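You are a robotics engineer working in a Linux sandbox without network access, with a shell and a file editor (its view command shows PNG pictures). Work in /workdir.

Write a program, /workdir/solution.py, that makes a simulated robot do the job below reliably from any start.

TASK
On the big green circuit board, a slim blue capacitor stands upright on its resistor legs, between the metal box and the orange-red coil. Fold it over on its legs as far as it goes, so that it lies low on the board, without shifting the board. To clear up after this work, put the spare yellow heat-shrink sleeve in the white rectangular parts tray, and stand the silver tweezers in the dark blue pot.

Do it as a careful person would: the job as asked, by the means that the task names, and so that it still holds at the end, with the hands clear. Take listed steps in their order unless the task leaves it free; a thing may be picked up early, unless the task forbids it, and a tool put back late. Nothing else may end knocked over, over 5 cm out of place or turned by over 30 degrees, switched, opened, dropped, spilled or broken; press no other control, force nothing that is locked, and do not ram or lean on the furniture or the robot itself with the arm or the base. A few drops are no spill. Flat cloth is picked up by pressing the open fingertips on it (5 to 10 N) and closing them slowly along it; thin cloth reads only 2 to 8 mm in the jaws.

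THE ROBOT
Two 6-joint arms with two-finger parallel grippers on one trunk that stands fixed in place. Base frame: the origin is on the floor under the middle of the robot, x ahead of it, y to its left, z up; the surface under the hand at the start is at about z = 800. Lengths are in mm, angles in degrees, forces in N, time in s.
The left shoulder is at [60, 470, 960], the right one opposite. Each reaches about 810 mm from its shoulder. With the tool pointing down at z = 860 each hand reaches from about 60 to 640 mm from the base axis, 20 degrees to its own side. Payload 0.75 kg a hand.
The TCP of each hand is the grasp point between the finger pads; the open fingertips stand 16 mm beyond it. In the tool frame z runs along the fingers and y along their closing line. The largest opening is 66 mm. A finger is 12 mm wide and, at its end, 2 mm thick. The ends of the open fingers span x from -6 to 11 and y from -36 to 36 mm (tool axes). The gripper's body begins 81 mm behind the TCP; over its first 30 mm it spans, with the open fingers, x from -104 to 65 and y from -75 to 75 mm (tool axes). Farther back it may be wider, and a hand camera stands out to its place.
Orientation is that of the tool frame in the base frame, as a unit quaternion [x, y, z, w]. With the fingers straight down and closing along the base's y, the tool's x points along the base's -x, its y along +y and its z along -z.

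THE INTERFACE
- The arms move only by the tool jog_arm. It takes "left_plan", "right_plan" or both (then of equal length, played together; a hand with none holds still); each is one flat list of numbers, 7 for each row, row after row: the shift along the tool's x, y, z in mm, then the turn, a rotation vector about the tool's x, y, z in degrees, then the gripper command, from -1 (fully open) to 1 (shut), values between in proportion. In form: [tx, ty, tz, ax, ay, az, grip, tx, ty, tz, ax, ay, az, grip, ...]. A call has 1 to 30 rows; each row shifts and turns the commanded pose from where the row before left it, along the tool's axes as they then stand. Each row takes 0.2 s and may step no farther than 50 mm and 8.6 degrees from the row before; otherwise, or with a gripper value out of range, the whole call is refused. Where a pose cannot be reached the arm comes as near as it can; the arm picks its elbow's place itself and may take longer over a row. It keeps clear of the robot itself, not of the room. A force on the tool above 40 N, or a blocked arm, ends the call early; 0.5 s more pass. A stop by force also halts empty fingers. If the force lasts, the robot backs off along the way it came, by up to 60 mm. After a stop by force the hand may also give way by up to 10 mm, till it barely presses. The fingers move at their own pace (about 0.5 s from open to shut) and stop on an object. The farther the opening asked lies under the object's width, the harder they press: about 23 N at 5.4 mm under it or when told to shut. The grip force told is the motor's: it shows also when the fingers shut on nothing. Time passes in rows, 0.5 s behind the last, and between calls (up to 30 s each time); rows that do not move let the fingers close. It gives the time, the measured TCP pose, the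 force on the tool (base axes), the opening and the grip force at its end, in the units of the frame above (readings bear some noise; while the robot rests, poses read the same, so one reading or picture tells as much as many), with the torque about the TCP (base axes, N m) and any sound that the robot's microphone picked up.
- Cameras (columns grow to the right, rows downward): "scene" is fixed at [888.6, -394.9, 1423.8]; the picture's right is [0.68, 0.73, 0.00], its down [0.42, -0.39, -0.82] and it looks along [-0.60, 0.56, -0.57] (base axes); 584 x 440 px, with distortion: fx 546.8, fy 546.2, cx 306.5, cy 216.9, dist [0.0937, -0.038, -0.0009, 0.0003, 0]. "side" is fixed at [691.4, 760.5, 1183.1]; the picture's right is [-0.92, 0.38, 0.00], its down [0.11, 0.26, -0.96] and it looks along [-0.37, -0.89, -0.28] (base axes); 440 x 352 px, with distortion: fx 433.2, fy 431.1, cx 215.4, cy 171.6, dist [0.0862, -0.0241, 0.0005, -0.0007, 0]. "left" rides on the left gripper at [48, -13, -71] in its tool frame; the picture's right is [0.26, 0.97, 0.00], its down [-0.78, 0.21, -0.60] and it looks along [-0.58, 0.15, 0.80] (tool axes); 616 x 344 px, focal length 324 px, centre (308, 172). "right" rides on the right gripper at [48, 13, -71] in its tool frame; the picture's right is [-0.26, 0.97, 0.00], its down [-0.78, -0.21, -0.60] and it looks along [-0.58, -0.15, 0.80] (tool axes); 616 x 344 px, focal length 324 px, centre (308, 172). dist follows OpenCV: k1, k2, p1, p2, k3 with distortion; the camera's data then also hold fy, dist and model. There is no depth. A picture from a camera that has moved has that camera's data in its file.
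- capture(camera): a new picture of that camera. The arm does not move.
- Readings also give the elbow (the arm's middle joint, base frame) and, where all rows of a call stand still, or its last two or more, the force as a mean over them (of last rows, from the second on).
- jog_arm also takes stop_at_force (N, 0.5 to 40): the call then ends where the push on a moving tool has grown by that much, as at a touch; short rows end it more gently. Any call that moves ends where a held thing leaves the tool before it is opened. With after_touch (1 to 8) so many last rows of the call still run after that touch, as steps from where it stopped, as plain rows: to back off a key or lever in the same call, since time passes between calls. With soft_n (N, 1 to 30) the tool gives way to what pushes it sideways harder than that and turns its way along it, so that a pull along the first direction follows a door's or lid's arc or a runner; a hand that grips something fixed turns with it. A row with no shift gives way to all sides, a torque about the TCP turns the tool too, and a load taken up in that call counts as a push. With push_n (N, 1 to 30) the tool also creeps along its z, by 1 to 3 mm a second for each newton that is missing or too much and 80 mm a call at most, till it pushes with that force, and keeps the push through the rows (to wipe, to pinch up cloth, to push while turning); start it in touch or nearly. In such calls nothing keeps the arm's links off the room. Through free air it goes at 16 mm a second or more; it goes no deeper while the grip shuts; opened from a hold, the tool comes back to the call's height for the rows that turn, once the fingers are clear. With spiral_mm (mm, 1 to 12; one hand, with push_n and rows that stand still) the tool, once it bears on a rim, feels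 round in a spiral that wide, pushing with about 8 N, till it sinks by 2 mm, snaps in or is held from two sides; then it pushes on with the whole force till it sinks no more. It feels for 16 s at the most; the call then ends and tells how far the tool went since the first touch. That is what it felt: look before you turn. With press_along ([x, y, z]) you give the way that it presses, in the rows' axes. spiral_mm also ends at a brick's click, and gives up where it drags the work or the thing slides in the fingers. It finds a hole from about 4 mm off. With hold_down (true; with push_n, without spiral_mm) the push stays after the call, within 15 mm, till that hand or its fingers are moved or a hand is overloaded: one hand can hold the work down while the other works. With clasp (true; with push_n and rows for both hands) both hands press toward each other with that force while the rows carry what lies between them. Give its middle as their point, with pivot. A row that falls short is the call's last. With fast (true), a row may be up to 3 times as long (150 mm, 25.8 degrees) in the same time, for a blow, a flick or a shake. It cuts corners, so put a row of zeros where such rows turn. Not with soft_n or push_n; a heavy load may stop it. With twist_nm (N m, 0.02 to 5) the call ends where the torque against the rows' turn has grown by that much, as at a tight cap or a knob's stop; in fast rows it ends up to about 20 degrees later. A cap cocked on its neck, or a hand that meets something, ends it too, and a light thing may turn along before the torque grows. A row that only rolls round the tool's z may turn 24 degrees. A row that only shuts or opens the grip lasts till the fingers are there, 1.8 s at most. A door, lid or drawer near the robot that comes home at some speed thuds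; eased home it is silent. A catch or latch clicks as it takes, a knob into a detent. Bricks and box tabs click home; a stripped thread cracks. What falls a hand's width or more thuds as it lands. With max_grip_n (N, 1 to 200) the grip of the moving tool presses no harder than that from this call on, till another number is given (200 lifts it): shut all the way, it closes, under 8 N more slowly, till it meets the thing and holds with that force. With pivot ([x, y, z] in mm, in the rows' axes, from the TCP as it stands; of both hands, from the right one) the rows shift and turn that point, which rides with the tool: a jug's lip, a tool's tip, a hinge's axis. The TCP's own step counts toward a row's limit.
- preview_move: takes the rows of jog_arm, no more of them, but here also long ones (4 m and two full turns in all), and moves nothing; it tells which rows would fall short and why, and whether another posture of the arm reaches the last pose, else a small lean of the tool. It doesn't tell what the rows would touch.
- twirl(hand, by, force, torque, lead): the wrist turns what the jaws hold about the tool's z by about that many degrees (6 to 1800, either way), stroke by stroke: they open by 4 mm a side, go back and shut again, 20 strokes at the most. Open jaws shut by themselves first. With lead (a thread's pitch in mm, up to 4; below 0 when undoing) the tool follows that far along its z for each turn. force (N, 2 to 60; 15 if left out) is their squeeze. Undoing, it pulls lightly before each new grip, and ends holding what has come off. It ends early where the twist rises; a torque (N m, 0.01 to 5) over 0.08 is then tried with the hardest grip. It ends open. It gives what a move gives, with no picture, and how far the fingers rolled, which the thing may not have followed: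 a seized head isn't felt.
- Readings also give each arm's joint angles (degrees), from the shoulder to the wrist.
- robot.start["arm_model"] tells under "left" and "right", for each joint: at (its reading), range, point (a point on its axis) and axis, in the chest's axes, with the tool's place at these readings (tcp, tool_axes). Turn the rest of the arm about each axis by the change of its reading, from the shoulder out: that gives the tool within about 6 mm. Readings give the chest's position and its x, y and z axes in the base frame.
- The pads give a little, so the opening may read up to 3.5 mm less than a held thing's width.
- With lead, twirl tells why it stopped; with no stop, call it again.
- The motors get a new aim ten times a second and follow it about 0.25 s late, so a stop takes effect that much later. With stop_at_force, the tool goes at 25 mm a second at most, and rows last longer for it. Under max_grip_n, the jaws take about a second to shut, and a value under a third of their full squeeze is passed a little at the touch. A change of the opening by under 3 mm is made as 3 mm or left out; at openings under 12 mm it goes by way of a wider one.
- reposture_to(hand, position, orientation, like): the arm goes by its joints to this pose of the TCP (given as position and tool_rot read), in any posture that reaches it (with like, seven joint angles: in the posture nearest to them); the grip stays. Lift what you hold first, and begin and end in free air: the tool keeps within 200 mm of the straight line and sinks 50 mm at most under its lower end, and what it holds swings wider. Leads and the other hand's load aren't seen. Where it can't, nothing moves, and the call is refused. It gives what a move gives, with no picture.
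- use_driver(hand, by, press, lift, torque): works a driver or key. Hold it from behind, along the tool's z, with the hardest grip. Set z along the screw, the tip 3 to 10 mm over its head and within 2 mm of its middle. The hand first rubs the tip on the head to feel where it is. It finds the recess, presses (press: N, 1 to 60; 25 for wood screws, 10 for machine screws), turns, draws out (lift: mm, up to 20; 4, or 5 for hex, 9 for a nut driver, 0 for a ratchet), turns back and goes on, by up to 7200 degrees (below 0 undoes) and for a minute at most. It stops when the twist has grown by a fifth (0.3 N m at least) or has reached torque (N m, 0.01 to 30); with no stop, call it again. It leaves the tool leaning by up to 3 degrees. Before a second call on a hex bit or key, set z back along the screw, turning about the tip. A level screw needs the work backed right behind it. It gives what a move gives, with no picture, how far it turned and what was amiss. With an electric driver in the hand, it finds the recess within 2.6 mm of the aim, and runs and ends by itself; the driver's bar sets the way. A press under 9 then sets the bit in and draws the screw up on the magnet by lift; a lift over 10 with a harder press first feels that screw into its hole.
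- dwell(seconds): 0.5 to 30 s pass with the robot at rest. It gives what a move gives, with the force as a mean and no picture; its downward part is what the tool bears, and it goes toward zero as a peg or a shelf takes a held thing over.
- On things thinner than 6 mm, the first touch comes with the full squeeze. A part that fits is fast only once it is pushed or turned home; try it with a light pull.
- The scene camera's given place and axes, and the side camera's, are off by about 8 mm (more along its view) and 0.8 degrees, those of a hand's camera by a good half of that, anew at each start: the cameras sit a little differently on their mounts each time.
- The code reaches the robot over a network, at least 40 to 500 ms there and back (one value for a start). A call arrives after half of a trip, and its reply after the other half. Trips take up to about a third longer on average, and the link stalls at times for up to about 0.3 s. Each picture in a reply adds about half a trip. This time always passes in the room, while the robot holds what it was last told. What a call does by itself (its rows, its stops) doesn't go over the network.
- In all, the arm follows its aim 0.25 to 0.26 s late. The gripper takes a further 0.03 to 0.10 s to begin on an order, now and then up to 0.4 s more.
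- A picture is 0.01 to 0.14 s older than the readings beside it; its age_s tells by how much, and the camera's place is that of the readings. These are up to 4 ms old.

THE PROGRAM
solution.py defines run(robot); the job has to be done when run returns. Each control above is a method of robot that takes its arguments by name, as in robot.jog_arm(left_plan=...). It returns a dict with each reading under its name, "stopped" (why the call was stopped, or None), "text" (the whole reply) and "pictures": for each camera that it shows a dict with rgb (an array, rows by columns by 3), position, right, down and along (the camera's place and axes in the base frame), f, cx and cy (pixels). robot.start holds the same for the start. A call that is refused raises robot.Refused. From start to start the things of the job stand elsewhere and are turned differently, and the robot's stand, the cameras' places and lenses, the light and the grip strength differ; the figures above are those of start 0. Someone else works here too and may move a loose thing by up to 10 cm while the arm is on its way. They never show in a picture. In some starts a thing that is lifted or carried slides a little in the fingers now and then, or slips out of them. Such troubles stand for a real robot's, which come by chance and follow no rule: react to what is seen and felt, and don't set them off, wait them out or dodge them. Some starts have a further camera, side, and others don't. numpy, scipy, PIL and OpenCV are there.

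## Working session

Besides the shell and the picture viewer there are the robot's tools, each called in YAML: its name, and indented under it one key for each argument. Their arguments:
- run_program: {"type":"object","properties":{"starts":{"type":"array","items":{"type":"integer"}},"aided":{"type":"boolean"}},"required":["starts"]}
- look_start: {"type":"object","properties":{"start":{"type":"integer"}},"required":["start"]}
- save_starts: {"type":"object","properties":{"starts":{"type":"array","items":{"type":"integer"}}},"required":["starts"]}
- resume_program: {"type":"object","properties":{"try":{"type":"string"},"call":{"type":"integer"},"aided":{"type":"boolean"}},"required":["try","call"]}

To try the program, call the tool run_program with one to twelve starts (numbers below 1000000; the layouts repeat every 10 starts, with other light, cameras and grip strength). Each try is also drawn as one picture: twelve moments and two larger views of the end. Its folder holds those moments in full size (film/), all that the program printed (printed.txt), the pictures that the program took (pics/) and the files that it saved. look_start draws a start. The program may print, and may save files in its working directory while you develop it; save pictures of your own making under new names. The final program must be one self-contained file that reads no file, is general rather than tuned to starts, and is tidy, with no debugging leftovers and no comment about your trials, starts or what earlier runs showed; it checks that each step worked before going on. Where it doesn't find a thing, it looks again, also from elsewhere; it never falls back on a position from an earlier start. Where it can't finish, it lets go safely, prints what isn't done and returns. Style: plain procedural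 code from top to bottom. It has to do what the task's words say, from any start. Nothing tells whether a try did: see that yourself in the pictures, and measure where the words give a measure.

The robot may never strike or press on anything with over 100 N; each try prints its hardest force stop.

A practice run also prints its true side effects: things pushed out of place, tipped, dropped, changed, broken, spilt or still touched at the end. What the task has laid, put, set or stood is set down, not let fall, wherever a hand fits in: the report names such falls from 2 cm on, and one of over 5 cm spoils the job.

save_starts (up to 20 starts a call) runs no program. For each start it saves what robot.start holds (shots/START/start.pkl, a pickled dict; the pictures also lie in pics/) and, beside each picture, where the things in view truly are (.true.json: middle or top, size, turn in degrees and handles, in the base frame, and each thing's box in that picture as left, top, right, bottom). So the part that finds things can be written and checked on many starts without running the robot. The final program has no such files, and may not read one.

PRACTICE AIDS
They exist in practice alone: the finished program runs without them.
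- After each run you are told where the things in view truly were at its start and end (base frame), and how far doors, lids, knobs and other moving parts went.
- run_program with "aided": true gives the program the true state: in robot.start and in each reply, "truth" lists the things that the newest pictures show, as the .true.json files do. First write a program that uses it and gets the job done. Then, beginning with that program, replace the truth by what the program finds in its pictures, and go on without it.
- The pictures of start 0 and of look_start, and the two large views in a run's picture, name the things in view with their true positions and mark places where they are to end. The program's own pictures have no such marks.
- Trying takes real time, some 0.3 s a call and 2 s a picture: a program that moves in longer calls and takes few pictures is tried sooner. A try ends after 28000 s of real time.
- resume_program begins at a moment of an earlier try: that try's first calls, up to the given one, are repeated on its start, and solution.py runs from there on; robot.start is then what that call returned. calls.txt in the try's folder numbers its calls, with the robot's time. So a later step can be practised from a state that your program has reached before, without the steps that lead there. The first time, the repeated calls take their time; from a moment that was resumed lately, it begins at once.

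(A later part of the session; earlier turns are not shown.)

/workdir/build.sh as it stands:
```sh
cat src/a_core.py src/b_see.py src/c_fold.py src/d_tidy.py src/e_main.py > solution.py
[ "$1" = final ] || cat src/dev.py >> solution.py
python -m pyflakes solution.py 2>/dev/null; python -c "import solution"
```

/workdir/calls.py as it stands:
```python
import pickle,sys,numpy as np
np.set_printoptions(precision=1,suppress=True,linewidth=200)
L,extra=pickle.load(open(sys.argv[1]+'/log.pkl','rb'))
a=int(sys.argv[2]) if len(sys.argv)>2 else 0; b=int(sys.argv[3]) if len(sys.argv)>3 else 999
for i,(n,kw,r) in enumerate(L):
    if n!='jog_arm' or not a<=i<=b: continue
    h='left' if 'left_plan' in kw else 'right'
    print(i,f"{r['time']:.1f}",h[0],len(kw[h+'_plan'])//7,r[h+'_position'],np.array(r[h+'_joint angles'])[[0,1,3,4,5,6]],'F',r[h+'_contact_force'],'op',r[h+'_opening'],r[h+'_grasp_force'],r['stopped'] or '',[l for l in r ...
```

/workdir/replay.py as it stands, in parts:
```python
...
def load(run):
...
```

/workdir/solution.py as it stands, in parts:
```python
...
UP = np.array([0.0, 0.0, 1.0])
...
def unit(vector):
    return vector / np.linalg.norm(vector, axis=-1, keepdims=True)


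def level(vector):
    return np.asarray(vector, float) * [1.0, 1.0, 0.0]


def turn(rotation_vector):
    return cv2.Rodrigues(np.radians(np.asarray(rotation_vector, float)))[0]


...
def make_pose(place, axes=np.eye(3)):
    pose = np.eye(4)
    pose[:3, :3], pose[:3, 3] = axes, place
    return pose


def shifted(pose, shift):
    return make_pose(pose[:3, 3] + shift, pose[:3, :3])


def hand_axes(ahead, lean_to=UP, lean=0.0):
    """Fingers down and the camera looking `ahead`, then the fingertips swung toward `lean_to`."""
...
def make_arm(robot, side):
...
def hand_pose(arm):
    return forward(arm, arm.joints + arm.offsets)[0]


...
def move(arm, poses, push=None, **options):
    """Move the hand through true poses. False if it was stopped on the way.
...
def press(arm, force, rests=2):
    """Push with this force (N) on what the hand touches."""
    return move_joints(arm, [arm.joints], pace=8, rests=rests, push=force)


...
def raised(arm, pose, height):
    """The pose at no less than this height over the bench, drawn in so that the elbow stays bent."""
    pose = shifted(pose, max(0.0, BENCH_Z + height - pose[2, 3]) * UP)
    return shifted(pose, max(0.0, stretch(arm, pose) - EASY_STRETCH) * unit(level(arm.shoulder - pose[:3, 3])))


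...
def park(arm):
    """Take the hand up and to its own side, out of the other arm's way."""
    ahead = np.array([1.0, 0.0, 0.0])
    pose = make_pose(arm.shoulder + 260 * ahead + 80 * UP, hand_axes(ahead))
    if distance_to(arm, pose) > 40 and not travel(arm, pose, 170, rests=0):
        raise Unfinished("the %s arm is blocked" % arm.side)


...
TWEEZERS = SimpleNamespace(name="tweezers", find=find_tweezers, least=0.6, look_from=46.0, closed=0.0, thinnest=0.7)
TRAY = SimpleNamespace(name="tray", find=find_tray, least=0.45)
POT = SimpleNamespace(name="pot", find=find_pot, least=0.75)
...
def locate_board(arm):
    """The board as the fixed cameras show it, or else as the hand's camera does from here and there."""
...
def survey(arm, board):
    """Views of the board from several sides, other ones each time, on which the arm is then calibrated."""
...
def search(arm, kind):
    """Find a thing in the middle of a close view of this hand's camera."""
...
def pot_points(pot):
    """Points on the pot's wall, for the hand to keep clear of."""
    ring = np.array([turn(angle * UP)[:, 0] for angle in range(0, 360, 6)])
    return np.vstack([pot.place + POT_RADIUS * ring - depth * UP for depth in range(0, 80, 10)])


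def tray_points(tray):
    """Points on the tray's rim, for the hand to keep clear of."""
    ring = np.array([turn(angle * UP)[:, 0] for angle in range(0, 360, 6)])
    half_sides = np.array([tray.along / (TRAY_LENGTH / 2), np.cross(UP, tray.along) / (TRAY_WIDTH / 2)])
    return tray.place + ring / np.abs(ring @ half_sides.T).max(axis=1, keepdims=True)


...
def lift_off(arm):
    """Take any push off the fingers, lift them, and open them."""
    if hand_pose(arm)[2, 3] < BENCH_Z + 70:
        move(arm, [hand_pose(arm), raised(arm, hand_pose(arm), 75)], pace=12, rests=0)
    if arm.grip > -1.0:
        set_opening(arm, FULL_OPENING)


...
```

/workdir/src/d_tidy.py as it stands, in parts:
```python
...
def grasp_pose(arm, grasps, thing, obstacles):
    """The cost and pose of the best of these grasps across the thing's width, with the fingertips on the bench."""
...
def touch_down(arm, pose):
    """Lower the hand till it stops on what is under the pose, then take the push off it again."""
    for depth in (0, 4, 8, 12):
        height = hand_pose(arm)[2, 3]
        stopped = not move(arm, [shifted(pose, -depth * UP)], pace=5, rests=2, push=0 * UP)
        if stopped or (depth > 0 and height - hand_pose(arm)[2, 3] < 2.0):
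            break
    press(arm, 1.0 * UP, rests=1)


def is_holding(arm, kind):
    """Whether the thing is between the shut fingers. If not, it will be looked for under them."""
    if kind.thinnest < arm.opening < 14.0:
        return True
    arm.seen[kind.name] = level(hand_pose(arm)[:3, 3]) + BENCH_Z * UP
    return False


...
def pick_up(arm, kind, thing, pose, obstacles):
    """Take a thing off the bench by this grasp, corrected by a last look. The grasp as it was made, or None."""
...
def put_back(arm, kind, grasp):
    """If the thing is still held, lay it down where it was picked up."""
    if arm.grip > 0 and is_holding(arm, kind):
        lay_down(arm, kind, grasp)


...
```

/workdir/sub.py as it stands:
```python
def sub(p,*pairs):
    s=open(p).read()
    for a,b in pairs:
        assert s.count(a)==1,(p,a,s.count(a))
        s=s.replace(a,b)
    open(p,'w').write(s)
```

```bash
cd /workdir && c(){ echo $1; python calls.py runs/028_start$1 $2 $3 | cut -c1-190; }; c 13 103 110; c 13 124 137; c 21 104 113; c 22 115 122; c 22 135 143; python - <<'E'
import pickle
for s in (13,21,22):
    L,N=pickle.load(open(f'runs/028_start{s}/log.pkl','rb'));last=None
    for i,(n,kw,r) in enumerate(L[:200]):
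        if n=='capture':
            t=[(t['centre'],t['yaw'],t['tilt']) for t in r['truth'] if 'curved' in t['name']]
            if t and t!=last: print(s,i,t);last=t
E
```

```text
13
103 241.4 l 12 [273.6, -7.1, 827.9] [ 65.8  42.8  69.1   0.2  69.  -60.9] F [1.3, -4.4, 5.8] op 22.7 0.1  
104 243.2 l 6 [276.8, -5.5, 816.8] [ 65.5  43.6  69.8  -0.1  67.4 -61. ] F [1.8, -6.4, 9.1] op 22.7 0.7  
105 244.6 l 4 [277.0, -5.7, 816.8] [ 65.5  43.6  69.8  -0.1  67.3 -61. ] F [0.1, -3.2, 12.5] op 23.3 1.3  
106 245.5 l 2 [277.0, -5.7, 816.8] [ 65.5  43.6  69.8  -0.1  67.2 -61. ] F [-0.2, -1.6, 5.7] op 23.1 1.4  
107 246.9 l 3 [277.3, -5.2, 816.8] [ 65.5  43.6  69.9  -0.3  67.3 -61. ] F [0.5, -2.8, 6.5] op 7.7 23.0  
108 249.3 l 6 [278.2, -3.5, 843.6] [ 65.5  41.3  68.6  -0.6  71.  -61. ] F [4.4, -6.0, 1.7] op 0.0 17.1 stopped in row 6 (left hand): the held thing left the tool; the commanded pose is now 
109 250.5 l 3 [278.4, -3.8, 843.4] [ 65.5  41.3  68.7  -0.7  70.8 -61. ] F [3.8, -7.2, 1.8] op 14.1 0.0  
110 252.3 l 6 [278.3, -3.1, 889.9] [ 65.5  38.4  64.9  -0.6  77.8 -61. ] F [-0.3, 1.6, -9.1] op 14.1 0.1  
13
124 286.2 l 13 [278.4, -13.0, 830.2] [ 65.7  44.2  66.   -0.1  70.8 -58.8] F [3.0, -3.6, 5.3] op 22.9 0.1  
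125 287.9 l 6 [278.9, -13.3, 816.8] [ 65.7  45.4  66.5  -0.1  69.  -59. ] F [2.3, -5.6, 10.4] op 23.3 0.3  
126 289.3 l 4 [279.1, -13.6, 816.8] [ 65.6  45.3  66.6  -0.1  68.9 -59. ] F [3.8, -7.4, 15.7] op 24.0 2.4  
127 290.3 l 2 [279.1, -13.5, 816.8] [ 65.6  45.3  66.6   0.   68.9 -59.1] F [0.2, 2.7, 8.8] op 23.8 1.5  
128 291.7 l 3 [278.5, -13.4, 816.8] [ 65.7  45.4  66.6   0.   69.  -59.1] F [-4.3, 7.9, 7.1] op 7.7 22.8  
129 293.4 l 6 [278.7, -13.7, 843.7] [ 65.7  43.5  64.6   0.   73.1 -59.1] F [0.4, 2.0, -9.3] op 7.5 22.4  
130 298.0 l 19 [430.5, 37.3, 1025.1] [49.2 23.  69.6  0.7 58.   4.8] F [14.8, -18.0, 4.3] op 7.5 23.4  
131 301.4 l 14 [427.0, 44.8, 1011.1] [ 49.1  14.8 115.1  -0.4 -31.    6.9] F [7.6, -9.6, -4.5] op 7.3 23.2  
133 305.4 l 14 [437.5, 32.1, 917.1] [ 49.2  28.3 112.6  -0.1 -37.8   5.9] F [-8.1, 10.3, 4.1] op 6.6 22.9  
134 307.3 l 6 [440.8, 28.9, 909.4] [ 49.2  30.1 111.6   0.  -38.8   5.5] F [-0.7, 1.0, -0.1] op 0.0 18.4 stopped in row 6 (left hand): the held thing left the tool; the commanded pose is now
135 308.7 l 3 [440.8, 28.8, 909.4] [ 49.2  30.2 111.6   0.  -38.8   5.6] F [1.0, -1.3, 1.2] op 26.0 0.1  
136 311.9 l 13 [411.4, 62.7, 1019.3] [ 49.1  10.6 120.4  -0.4 -32.9   5.6] F [8.5, -11.1, -6.0] op 26.0 0.1  
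137 313.3 l 3 [411.1, 63.3, 1018.3] [ 49.1  10.5 120.5  -0.7 -32.6   5.6] F [7.2, -10.2, -7.2] op 66.0 0.1  
21
104 242.0 l 12 [299.0, 19.2, 830.9] [  61.5   40.4   73.     1.6   68.  -101.4] F [2.1, -4.4, 5.3] op 23.1 0.1  
105 243.8 l 6 [299.5, 20.6, 818.6] [  61.5   41.5   73.5    1.3   66.8 -101.4] F [5.0, -7.8, 11.3] op 22.6 0.0  
106 245.2 l 4 [299.6, 20.2, 818.6] [  61.5   41.5   73.6    1.3   66.6 -101.4] F [3.6, -5.9, 16.8] op 21.8 0.1  
107 246.2 l 2 [299.6, 20.4, 818.6] [  61.5   41.5   73.6    1.1   66.6 -101.4] F [-3.7, 4.8, 7.2] op 22.1 0.1  
108 247.5 l 3 [300.0, 20.6, 818.6] [  61.6   41.5   73.5    0.9   66.6 -101.2] F [-1.8, 3.1, 6.5] op 7.5 29.7  
109 249.3 l 6 [300.8, 21.9, 844.1] [  61.6   39.6   71.8    0.5   70.8 -101. ] F [-1.1, 2.8, -9.0] op 7.3 30.1  
110 254.4 l 22 [369.6, -69.4, 1012.8] [59.5 37.9 46.5  2.1 68.1  1.7] F [-14.7, 21.9, -7.2] op 7.3 29.3  
111 257.4 l 14 [395.8, -92.9, 1001.8] [59.2 28.5 86.5 -0.4 -5.5  5. ] F [-3.4, 6.3, -2.4] op 0.0 22.7 stopped in row 10 (left hand): the held thing left the tool; the commanded pose is now t
112 259.2 l 6 [388.9, -78.2, 1014.9] [ 59.2  26.1  95.    1.2 -21.5   2.7] F [10.5, -15.9, -2.9] op 0.0 22.1  
113 260.8 l 3 [388.6, -77.9, 1015.6] [ 59.2  26.   95.2   1.4 -21.9   2.7] F [10.3, -15.3, -2.9] op 65.8 0.0  
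22
115 271.1 r 13 [438.3, -20.8, 827.7] [50.5 55.9 44.  -1.7 77.2 30.8] F [-20.7, -23.2, 1.8] op 23.3 0.1  
116 273.0 r 6 [440.8, -17.4, 818.2] [50.5 56.1 45.5 -1.6 73.9 30.8] F [4.3, 6.7, 2.5] op 23.3 0.0  
117 274.4 r 4 [440.9, -16.4, 816.6] [50.5 56.2 45.7 -1.5 73.4 30.8] F [17.0, 21.4, 8.0] op 23.3 0.4  
118 275.5 r 2 [442.5, -13.9, 819.9] [50.5 56.1 45.4 -1.3 73.1 30.8] F [-18.5, -22.2, 1.7] op 23.3 0.1  
119 276.9 r 3 [443.7, -12.5, 819.7] [50.5 56.1 45.3 -1.3 72.6 30.8] F [4.5, 6.2, 2.8] op 0.0 24.4  
120 278.3 r 3 [443.1, -12.5, 820.0] [50.5 56.1 45.3 -1.2 72.7 30.8] F [-20.4, -24.4, -0.4] op 14.1 0.1  
121 280.8 r 9 [433.3, -23.6, 896.3] [50.5 47.4 47.3 -1.1 79.1 30.6] F [21.6, 27.1, -0.5] op 14.1 0.0  
122 282.4 r 3 [432.3, -25.2, 896.0] [50.5 47.2 47.6 -1.1 79.2 30.6] F [22.2, 27.4, 1.4] op 65.8 0.1  
22
135 315.5 r 16 [437.6, -19.0, 827.4] [50.5 55.3 45.3 -1.2 75.9 30.4] F [5.2, 6.8, 6.3] op 23.1 0.0  
136 317.4 r 6 [438.9, -18.6, 816.2] [50.4 56.4 45.3 -1.2 74.7 30.4] F [3.7, 5.4, 5.4] op 23.1 0.0  
137 318.8 r 4 [439.0, -18.6, 816.1] [50.4 56.4 45.3 -1.2 74.7 30.3] F [-3.9, -4.2, 9.7] op 23.1 0.2  
138 319.9 r 2 [438.9, -18.7, 816.1] [50.4 56.5 45.1 -1.2 74.9 30.3] F [-21.5, -25.7, 2.5] op 23.1 0.0  
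139 321.3 r 3 [440.4, -19.5, 816.3] [50.2 56.7 44.6 -1.2 75.2 30.3] F [-20.0, -25.0, 2.8] op 7.5 33.2  
140 324.9 r 15 [433.7, -29.0, 838.8] [50.2 52.6 48.3 -1.2 76.6 30.1] F [10.9, 11.9, 3.0] op 7.3 33.1  
141 328.3 r 14 [435.4, -134.9, 1014.0] [42.2 16.7 78.3 -1.1 67.2 14.8] F [2.2, 2.3, 1.6] op 0.0 25.2 stopped in row 11 (right hand): the held thing left the tool; the commanded pose is now t
142 330.0 r 3 [435.4, -134.5, 1014.7] [42.2 16.7 78.2 -1.  67.3 14.8] F [4.2, 5.2, 4.1] op 66.0 0.0  
143 333.6 r 15 [292.6, -274.4, 1041.9] [ 41.  -12.9 107.6  -1.4  81.3   6. ] F [10.4, 10.0, 3.0] op 66.0 0.1  
13 1 [([302.0, 24.0, 801.0], -131.0, 0)]
13 113 [([304.0, 20.0, 801.0], -129.0, 0)]
13 132 [([431.0, 36.0, 968.0], -38.0, 84)]
13 140 [([423.0, 36.0, 853.0], -113.0, 134)]
21 1 [([336.0, 26.0, 801.0], -164.0, 0)]
21 115 [([319.0, -198.0, 805.0], -22.0, 176)]
21 148 [([381.0, -79.0, 965.0], -167.0, 93)]
21 157 [([388.0, -66.0, 862.0], -134.0, 107)]
22 1 [([403.0, -45.0, 801.0], 18.0, 0)]
22 144 [([390.0, -105.0, 805.0], 5.0, 176)]
22 169 [([410.0, -246.0, 967.0], 31.0, 101)]
22 178 [([409.0, -240.0, 848.0], 48.0, 92)]
```

```bash
cd /workdir && cat > src/exp1.py <<'E'

def in_hand(arm):
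    r=arm.robot.capture(camera='scene');t=[t for t in r['truth'] if 'curved' in t['name']]
    if not t: return None
    h=hand_pose(arm);return (np.array(t[0]['centre'])-h[:3,3])@h[:3,:3]
def job(robot):
    left, right = make_arm(robot, "left"), make_arm(robot, "right")
    left.other, right.other = right, left
    left.seen = right.seen = {}
    arm=left;park(right);survey(arm,locate_board(arm))
    pot=search(arm,POT);obstacles = np.vstack([pot_points(pot), tray_points(search(arm, TRAY))])
    for offset,lean in [(-39,0),(-25,0),(-12,0),(-12,-24),(-25,-12)]*2:
        tw=search(arm,TWEEZERS)
        pose=grasp_pose(arm,[(offset,1,lean)],tw,obstacles)[1]
        if pose is None: print(offset,lean,'no pose');continue
        g=pick_up(arm,TWEEZERS,tw,pose,obstacles)
        if g is None: print(offset,lean,'FAILED');continue
        ops=[arm.opening];out=unit(level(g[:3,3]-arm.shoulder))
        up=make_pose(level(g[:3,3])+950*UP,hand_axes(out))
        move(arm,[raised(arm,g,150),raised(arm,up,150)],pace=30,rests=2);ops.append(arm.opening)
        flat=make_pose(up[:3,3]+50*UP+60*out,hand_axes(out,out,75))
        move(arm,[flat],pace=30,rests=2);ops.append(arm.opening)
        for k in range(3):
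            if is_holding(arm,TWEEZERS):
                move(arm,[shifted(flat,-30*UP),flat,shifted(flat,30*out),flat,raised(arm,up,190),flat],pace=40,rests=2);ops.append(arm.opening)
        print(offset,lean,ops,'in hand',in_hand(arm),'want',np.array([-offset,0,0])@turn([0,-lean,0]))
        move(arm,[raised(arm,up,150)],pace=30)
        put_back(arm,TWEEZERS,g);lift_off(arm)
E
python - <<'E'
from sub import sub
sub('src/d_tidy.py',
("""    \"\"\"Lower the hand till it stops on what is under the pose, then take the push off it again.\"\"\"
""","""    \"\"\"Lower the hand till it stops on what is under the pose.\"\"\"
"""),
("""            break
    press(arm, 1.0 * UP, rests=1)
""","""            break
"""))
E
sh build.sh; cat src/exp1.py >> solution.py; python -c "import solution"
```

```text
(no output)
```

run_program:
  starts: [13,15]
  aided: true

```text
start 13: the program ran to its end; ended at 349 s after 127 calls; force stops 0; side effects: none; picture: runs/029_start13/film.png
truly, at the start (base frame, mm): upright blue capacitor middle [663.0, 161.0, 824.0], turned to -0.0 degrees (shut 0.0, open 68.0); wide heat-shrink sleeve middle [410.0, 270.0, 803.0], turned -90.0 degrees; white parts tray top [380.0, 150.0, 803.0], turned -90.0 degrees; curved tweezers middle [302.0, 24.0, 801.0], turned -131.0 degrees; tool pot middle [424.0, 44.0, 840.0], turned 168.0 degrees; tweezers leaf middle [302.0, 24.0, 805.0], turned to 5.0 degrees (shut 5.0, open 0.0); cement resistor middle [362.0, 150.0, 806.0], turned -96.0 degrees; cement resistor middle [386.0, 150.0, 806.0], turned -82.0 degrees; white parts tray middle [380.0, 150.0, 807.0], turned -90.0 degrees; two-amp ceramic fuse middle [410.0, 136.0, 806.0], turned -70.0 degrees; one-amp ceramic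 fuse middle [416.0, 166.0, 806.0], turned -90.0 degrees; thin heat-shrink sleeve middle [516.0, -32.0, 803.0], turned -125.0 degrees; wide heat-shrink sleeve middle [534.0, -72.0, 805.0], turned -80.0 degrees; thin heat-shrink sleeve middle [538.0, -2.0, 803.0], turned -70.0 degrees; processor chip middle [600.0, 8.0, 811.0], turned -90.0 degrees; solid-core audio wire middle [581.0, -122.0, 803.0], turned -90.0 degrees
truly, at the end (base frame, mm): upright blue capacitor middle [663.0, 161.0, 824.0], turned to -0.0 degrees (shut 0.0, open 68.0); wide heat-shrink sleeve middle [410.0, 270.0, 803.0], turned -90.0 degrees; white parts tray top [380.0, 150.0, 803.0], turned -90.0 degrees; curved tweezers middle [297.0, -81.0, 801.0], turned -52.0 degrees; tool pot middle [388.0, -26.0, 840.0], turned 171.0 degrees; tweezers leaf middle [296.0, -81.0, 805.0], turned to 5.0 degrees (shut 5.0, open 0.0); cement resistor middle [362.0, 150.0, 806.0], turned -96.0 degrees; white parts tray middle [380.0, 150.0, 807.0], turned -90.0 degrees; cement resistor middle [386.0, 150.0, 806.0], turned -82.0 degrees; two-amp ceramic fuse middle [410.0, 136.0, 806.0], turned -70.0 degrees; one-amp ceramic fuse middle [416.0, 166.0, 806.0], turned -90.0 degrees; thin heat-shrink sleeve middle [516.0, -32.0, 803.0], turned -125.0 degrees; thin heat-shrink sleeve middle [538.0, -2.0, 803.0], turned -70.0 degrees; wide heat-shrink sleeve middle [534.0, -72.0, 805.0], turned -80.0 degrees; block battery middle [593.0, -565.0, 808.0], turned 105.0 degrees; iron cord middle [599.0, -400.0, 806.0]
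truly, parts that move: upright blue capacitor turns from 0 (shut) to 68 (open) degrees: -0 at the start, -0 to -0 on the way, -0 at the end; tweezers leaf turns from 5 (shut) to 0 (open) degrees: 5 at the start, 4.2 to 5 on the way, 5 at the end; phase trimmer wheel turns from -130 (shut) to 130 (open) degrees: -0 at the start, -0 to -0 on the way, -0 at the end; hue trimmer wheel turns from -130 (shut) to 130 (open) degrees: -0 at the start, -0 to -0 on the way, -0 at the end; board power switch slides from 0 (shut) to 6 (open) mm: 0 at the start, 0 to 0 on the way, 0 at the end
35 picked True 7.5 ('z 802.1', array([-24.7, -31.4]), 0)
37 sink left 1000 958 990
37 sink left 990 958 1000
39 sink left 1000 958 990
39 sink left 990 958 1000
41 sink left 1000 958 990
41 sink left 990 958 1000
-39 0 [7.5, 7.5, 7.3, 6.6, 6.6, 6.6] in hand [34.3 -2.2 24.6] want [39.  0.  0.]
46 STOP left stopped in row 20 (left hand): the held thing left the tool; the comma
68 picked True 8.1 ('z 801.5', array([-19.8, -18.5]), 0)
70 sink left 1000 958 990
70 sink left 990 958 1000
72 sink left 1000 958 990
72 sink left 990 958 1000
74 sink left 1000 958 990
74 sink left 990 958 1000
-25 0 [8.1, 8.1, 8.1, 8.1, 8.1, 8.1] in hand [29.2 -3.  -7.7] want [25.  0.  0.]
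101 picked True 8.8 ('z 801.4', array([-8.4, -9.2]), 0)
103 sink left 1000 958 990
103 sink left 990 958 1000
105 sink left 1000 958 990
105 sink left 990 958 1000
107 sink left 1000 958 990
107 sink left 990 958 1000
-12 0 [8.8, 8.8, 8.8, 8.6, 8.6, 8.1] in hand [16.5 -2.8 -6.1] want [12.  0.  0.]
111 STOP left stopped in row 11 (left hand): the held thing left the tool; the comma
-12 -24 no pose
-25 -12 no pose
-39 0 no pose
-25 0 no pose
-12 0 no pose
-12 -24 no pose
-25 -12 no pose

start 15: the program ran to its end; ended at 331 s after 127 calls; force stops 0; side effects: none; picture: runs/029_start15/film.png
truly, at the start (base frame, mm): upright blue capacitor middle [663.0, 161.0, 824.0], turned to -0.0 degrees (shut 0.0, open 68.0); wide heat-shrink sleeve middle [410.0, 270.0, 803.0], turned -90.0 degrees; white parts tray top [380.0, 150.0, 803.0], turned -90.0 degrees; curved tweezers middle [361.0, -8.0, 801.0], turned 171.0 degrees; tool pot middle [328.0, -119.0, 840.0], turned -137.0 degrees; cement resistor middle [362.0, 150.0, 806.0], turned -96.0 degrees; cement resistor middle [386.0, 150.0, 806.0], turned -82.0 degrees; white parts tray middle [380.0, 150.0, 807.0], turned -90.0 degrees; one-amp ceramic fuse middle [416.0, 166.0, 806.0], turned -90.0 degrees; tweezers leaf middle [362.0, -8.0, 805.0], turned to 5.0 degrees (shut 5.0, open 0.0); two-amp ceramic fuse middle [410.0, 136.0, 806.0], turned -70.0 degrees; thin heat-shrink sleeve middle [516.0, -32.0, 803.0], turned -125.0 degrees; wide heat-shrink sleeve middle [534.0, -72.0, 805.0], turned -80.0 degrees; video chip middle [609.0, 172.0, 811.0], turned -90.0 degrees; thin heat-shrink sleeve middle [538.0, -2.0, 803.0], turned -70.0 degrees; flux brush middle [559.0, 395.0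, 807.0], turned -28.0 degrees
truly, at the end (base frame, mm): upright blue capacitor middle [663.0, 161.0, 824.0], turned to -0.0 degrees (shut 0.0, open 68.0); wide heat-shrink sleeve middle [410.0, 270.0, 803.0], turned -90.0 degrees; white parts tray top [380.0, 150.0, 803.0], turned -90.0 degrees; curved tweezers middle [369.0, -43.0, 805.0], turned -48.0 degrees; tool pot middle [328.0, -119.0, 840.0], turned -137.0 degrees; tweezers leaf middle [369.0, -43.0, 801.0], turned to 5.0 degrees (shut 5.0, open 0.0); cement resistor middle [362.0, 150.0, 806.0], turned -96.0 degrees; white parts tray middle [380.0, 150.0, 807.0], turned -90.0 degrees; cement resistor middle [386.0, 150.0, 806.0], turned -82.0 degrees; two-amp ceramic fuse middle [410.0, 136.0, 806.0], turned -70.0 degrees; one-amp ceramic fuse middle [416.0, 166.0, 806.0], turned -90.0 degrees; thin heat-shrink sleeve middle [516.0, -32.0, 803.0], turned -125.0 degrees; thin heat-shrink sleeve middle [538.0, -2.0, 803.0], turned -70.0 degrees; wide heat-shrink sleeve middle [534.0, -72.0, 805.0], turned -80.0 degrees; processor chip middle [600.0, 8.0, 811.0], turned -90.0 degrees; board power switch middle [612.0, -44.0, 816.0], slid to 0.0 (shut 0.0, open 6.0)
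truly, parts that move: upright blue capacitor turns from 0 (shut) to 68 (open) degrees: -0 at the start, -0 to -0 on the way, -0 at the end; tweezers leaf turns from 5 (shut) to 0 (open) degrees: 5 at the start, 5 to 5 on the way, 5 at the end; phase trimmer wheel turns from -130 (shut) to 130 (open) degrees: -0 at the start, -0 to -0 on the way, -0 at the end; hue trimmer wheel turns from -130 (shut) to 130 (open) degrees: -0 at the start, -0 to -0 on the way, -0 at the end; board power switch slides from 0 (shut) to 6 (open) mm: 0 at the start, 0 to 0 on the way, 0 at the end
36 picked True 7.4 ('z 798.6', array([-37.5,   9.4]), 0)
38 STOP left stopped in row 14 (left hand): the held thing left the tool; the comma
-39 0 [7.4, 7.4, 0.0] in hand [205.7  40.8   5.1] want [39.  0.  0.]
54 picked True 8.2 ('z 798.6', array([-23.7,   7.3]), 0)
56 sink left 1000 958 990
56 sink left 990 958 1000
57 STOP left stopped in row 18 (left hand): the held thing left the tool; the comma
-25 0 [8.2, 7.7, 7.7, 0.0] in hand [ 64.8 -15.4 137.3] want [25.  0.  0.]
-12 0 no pose
-12 -24 no pose
-25 -12 no pose
-39 0 no pose
-25 0 no pose
-12 0 no pose
-12 -24 no pose
-25 -12 no pose
```

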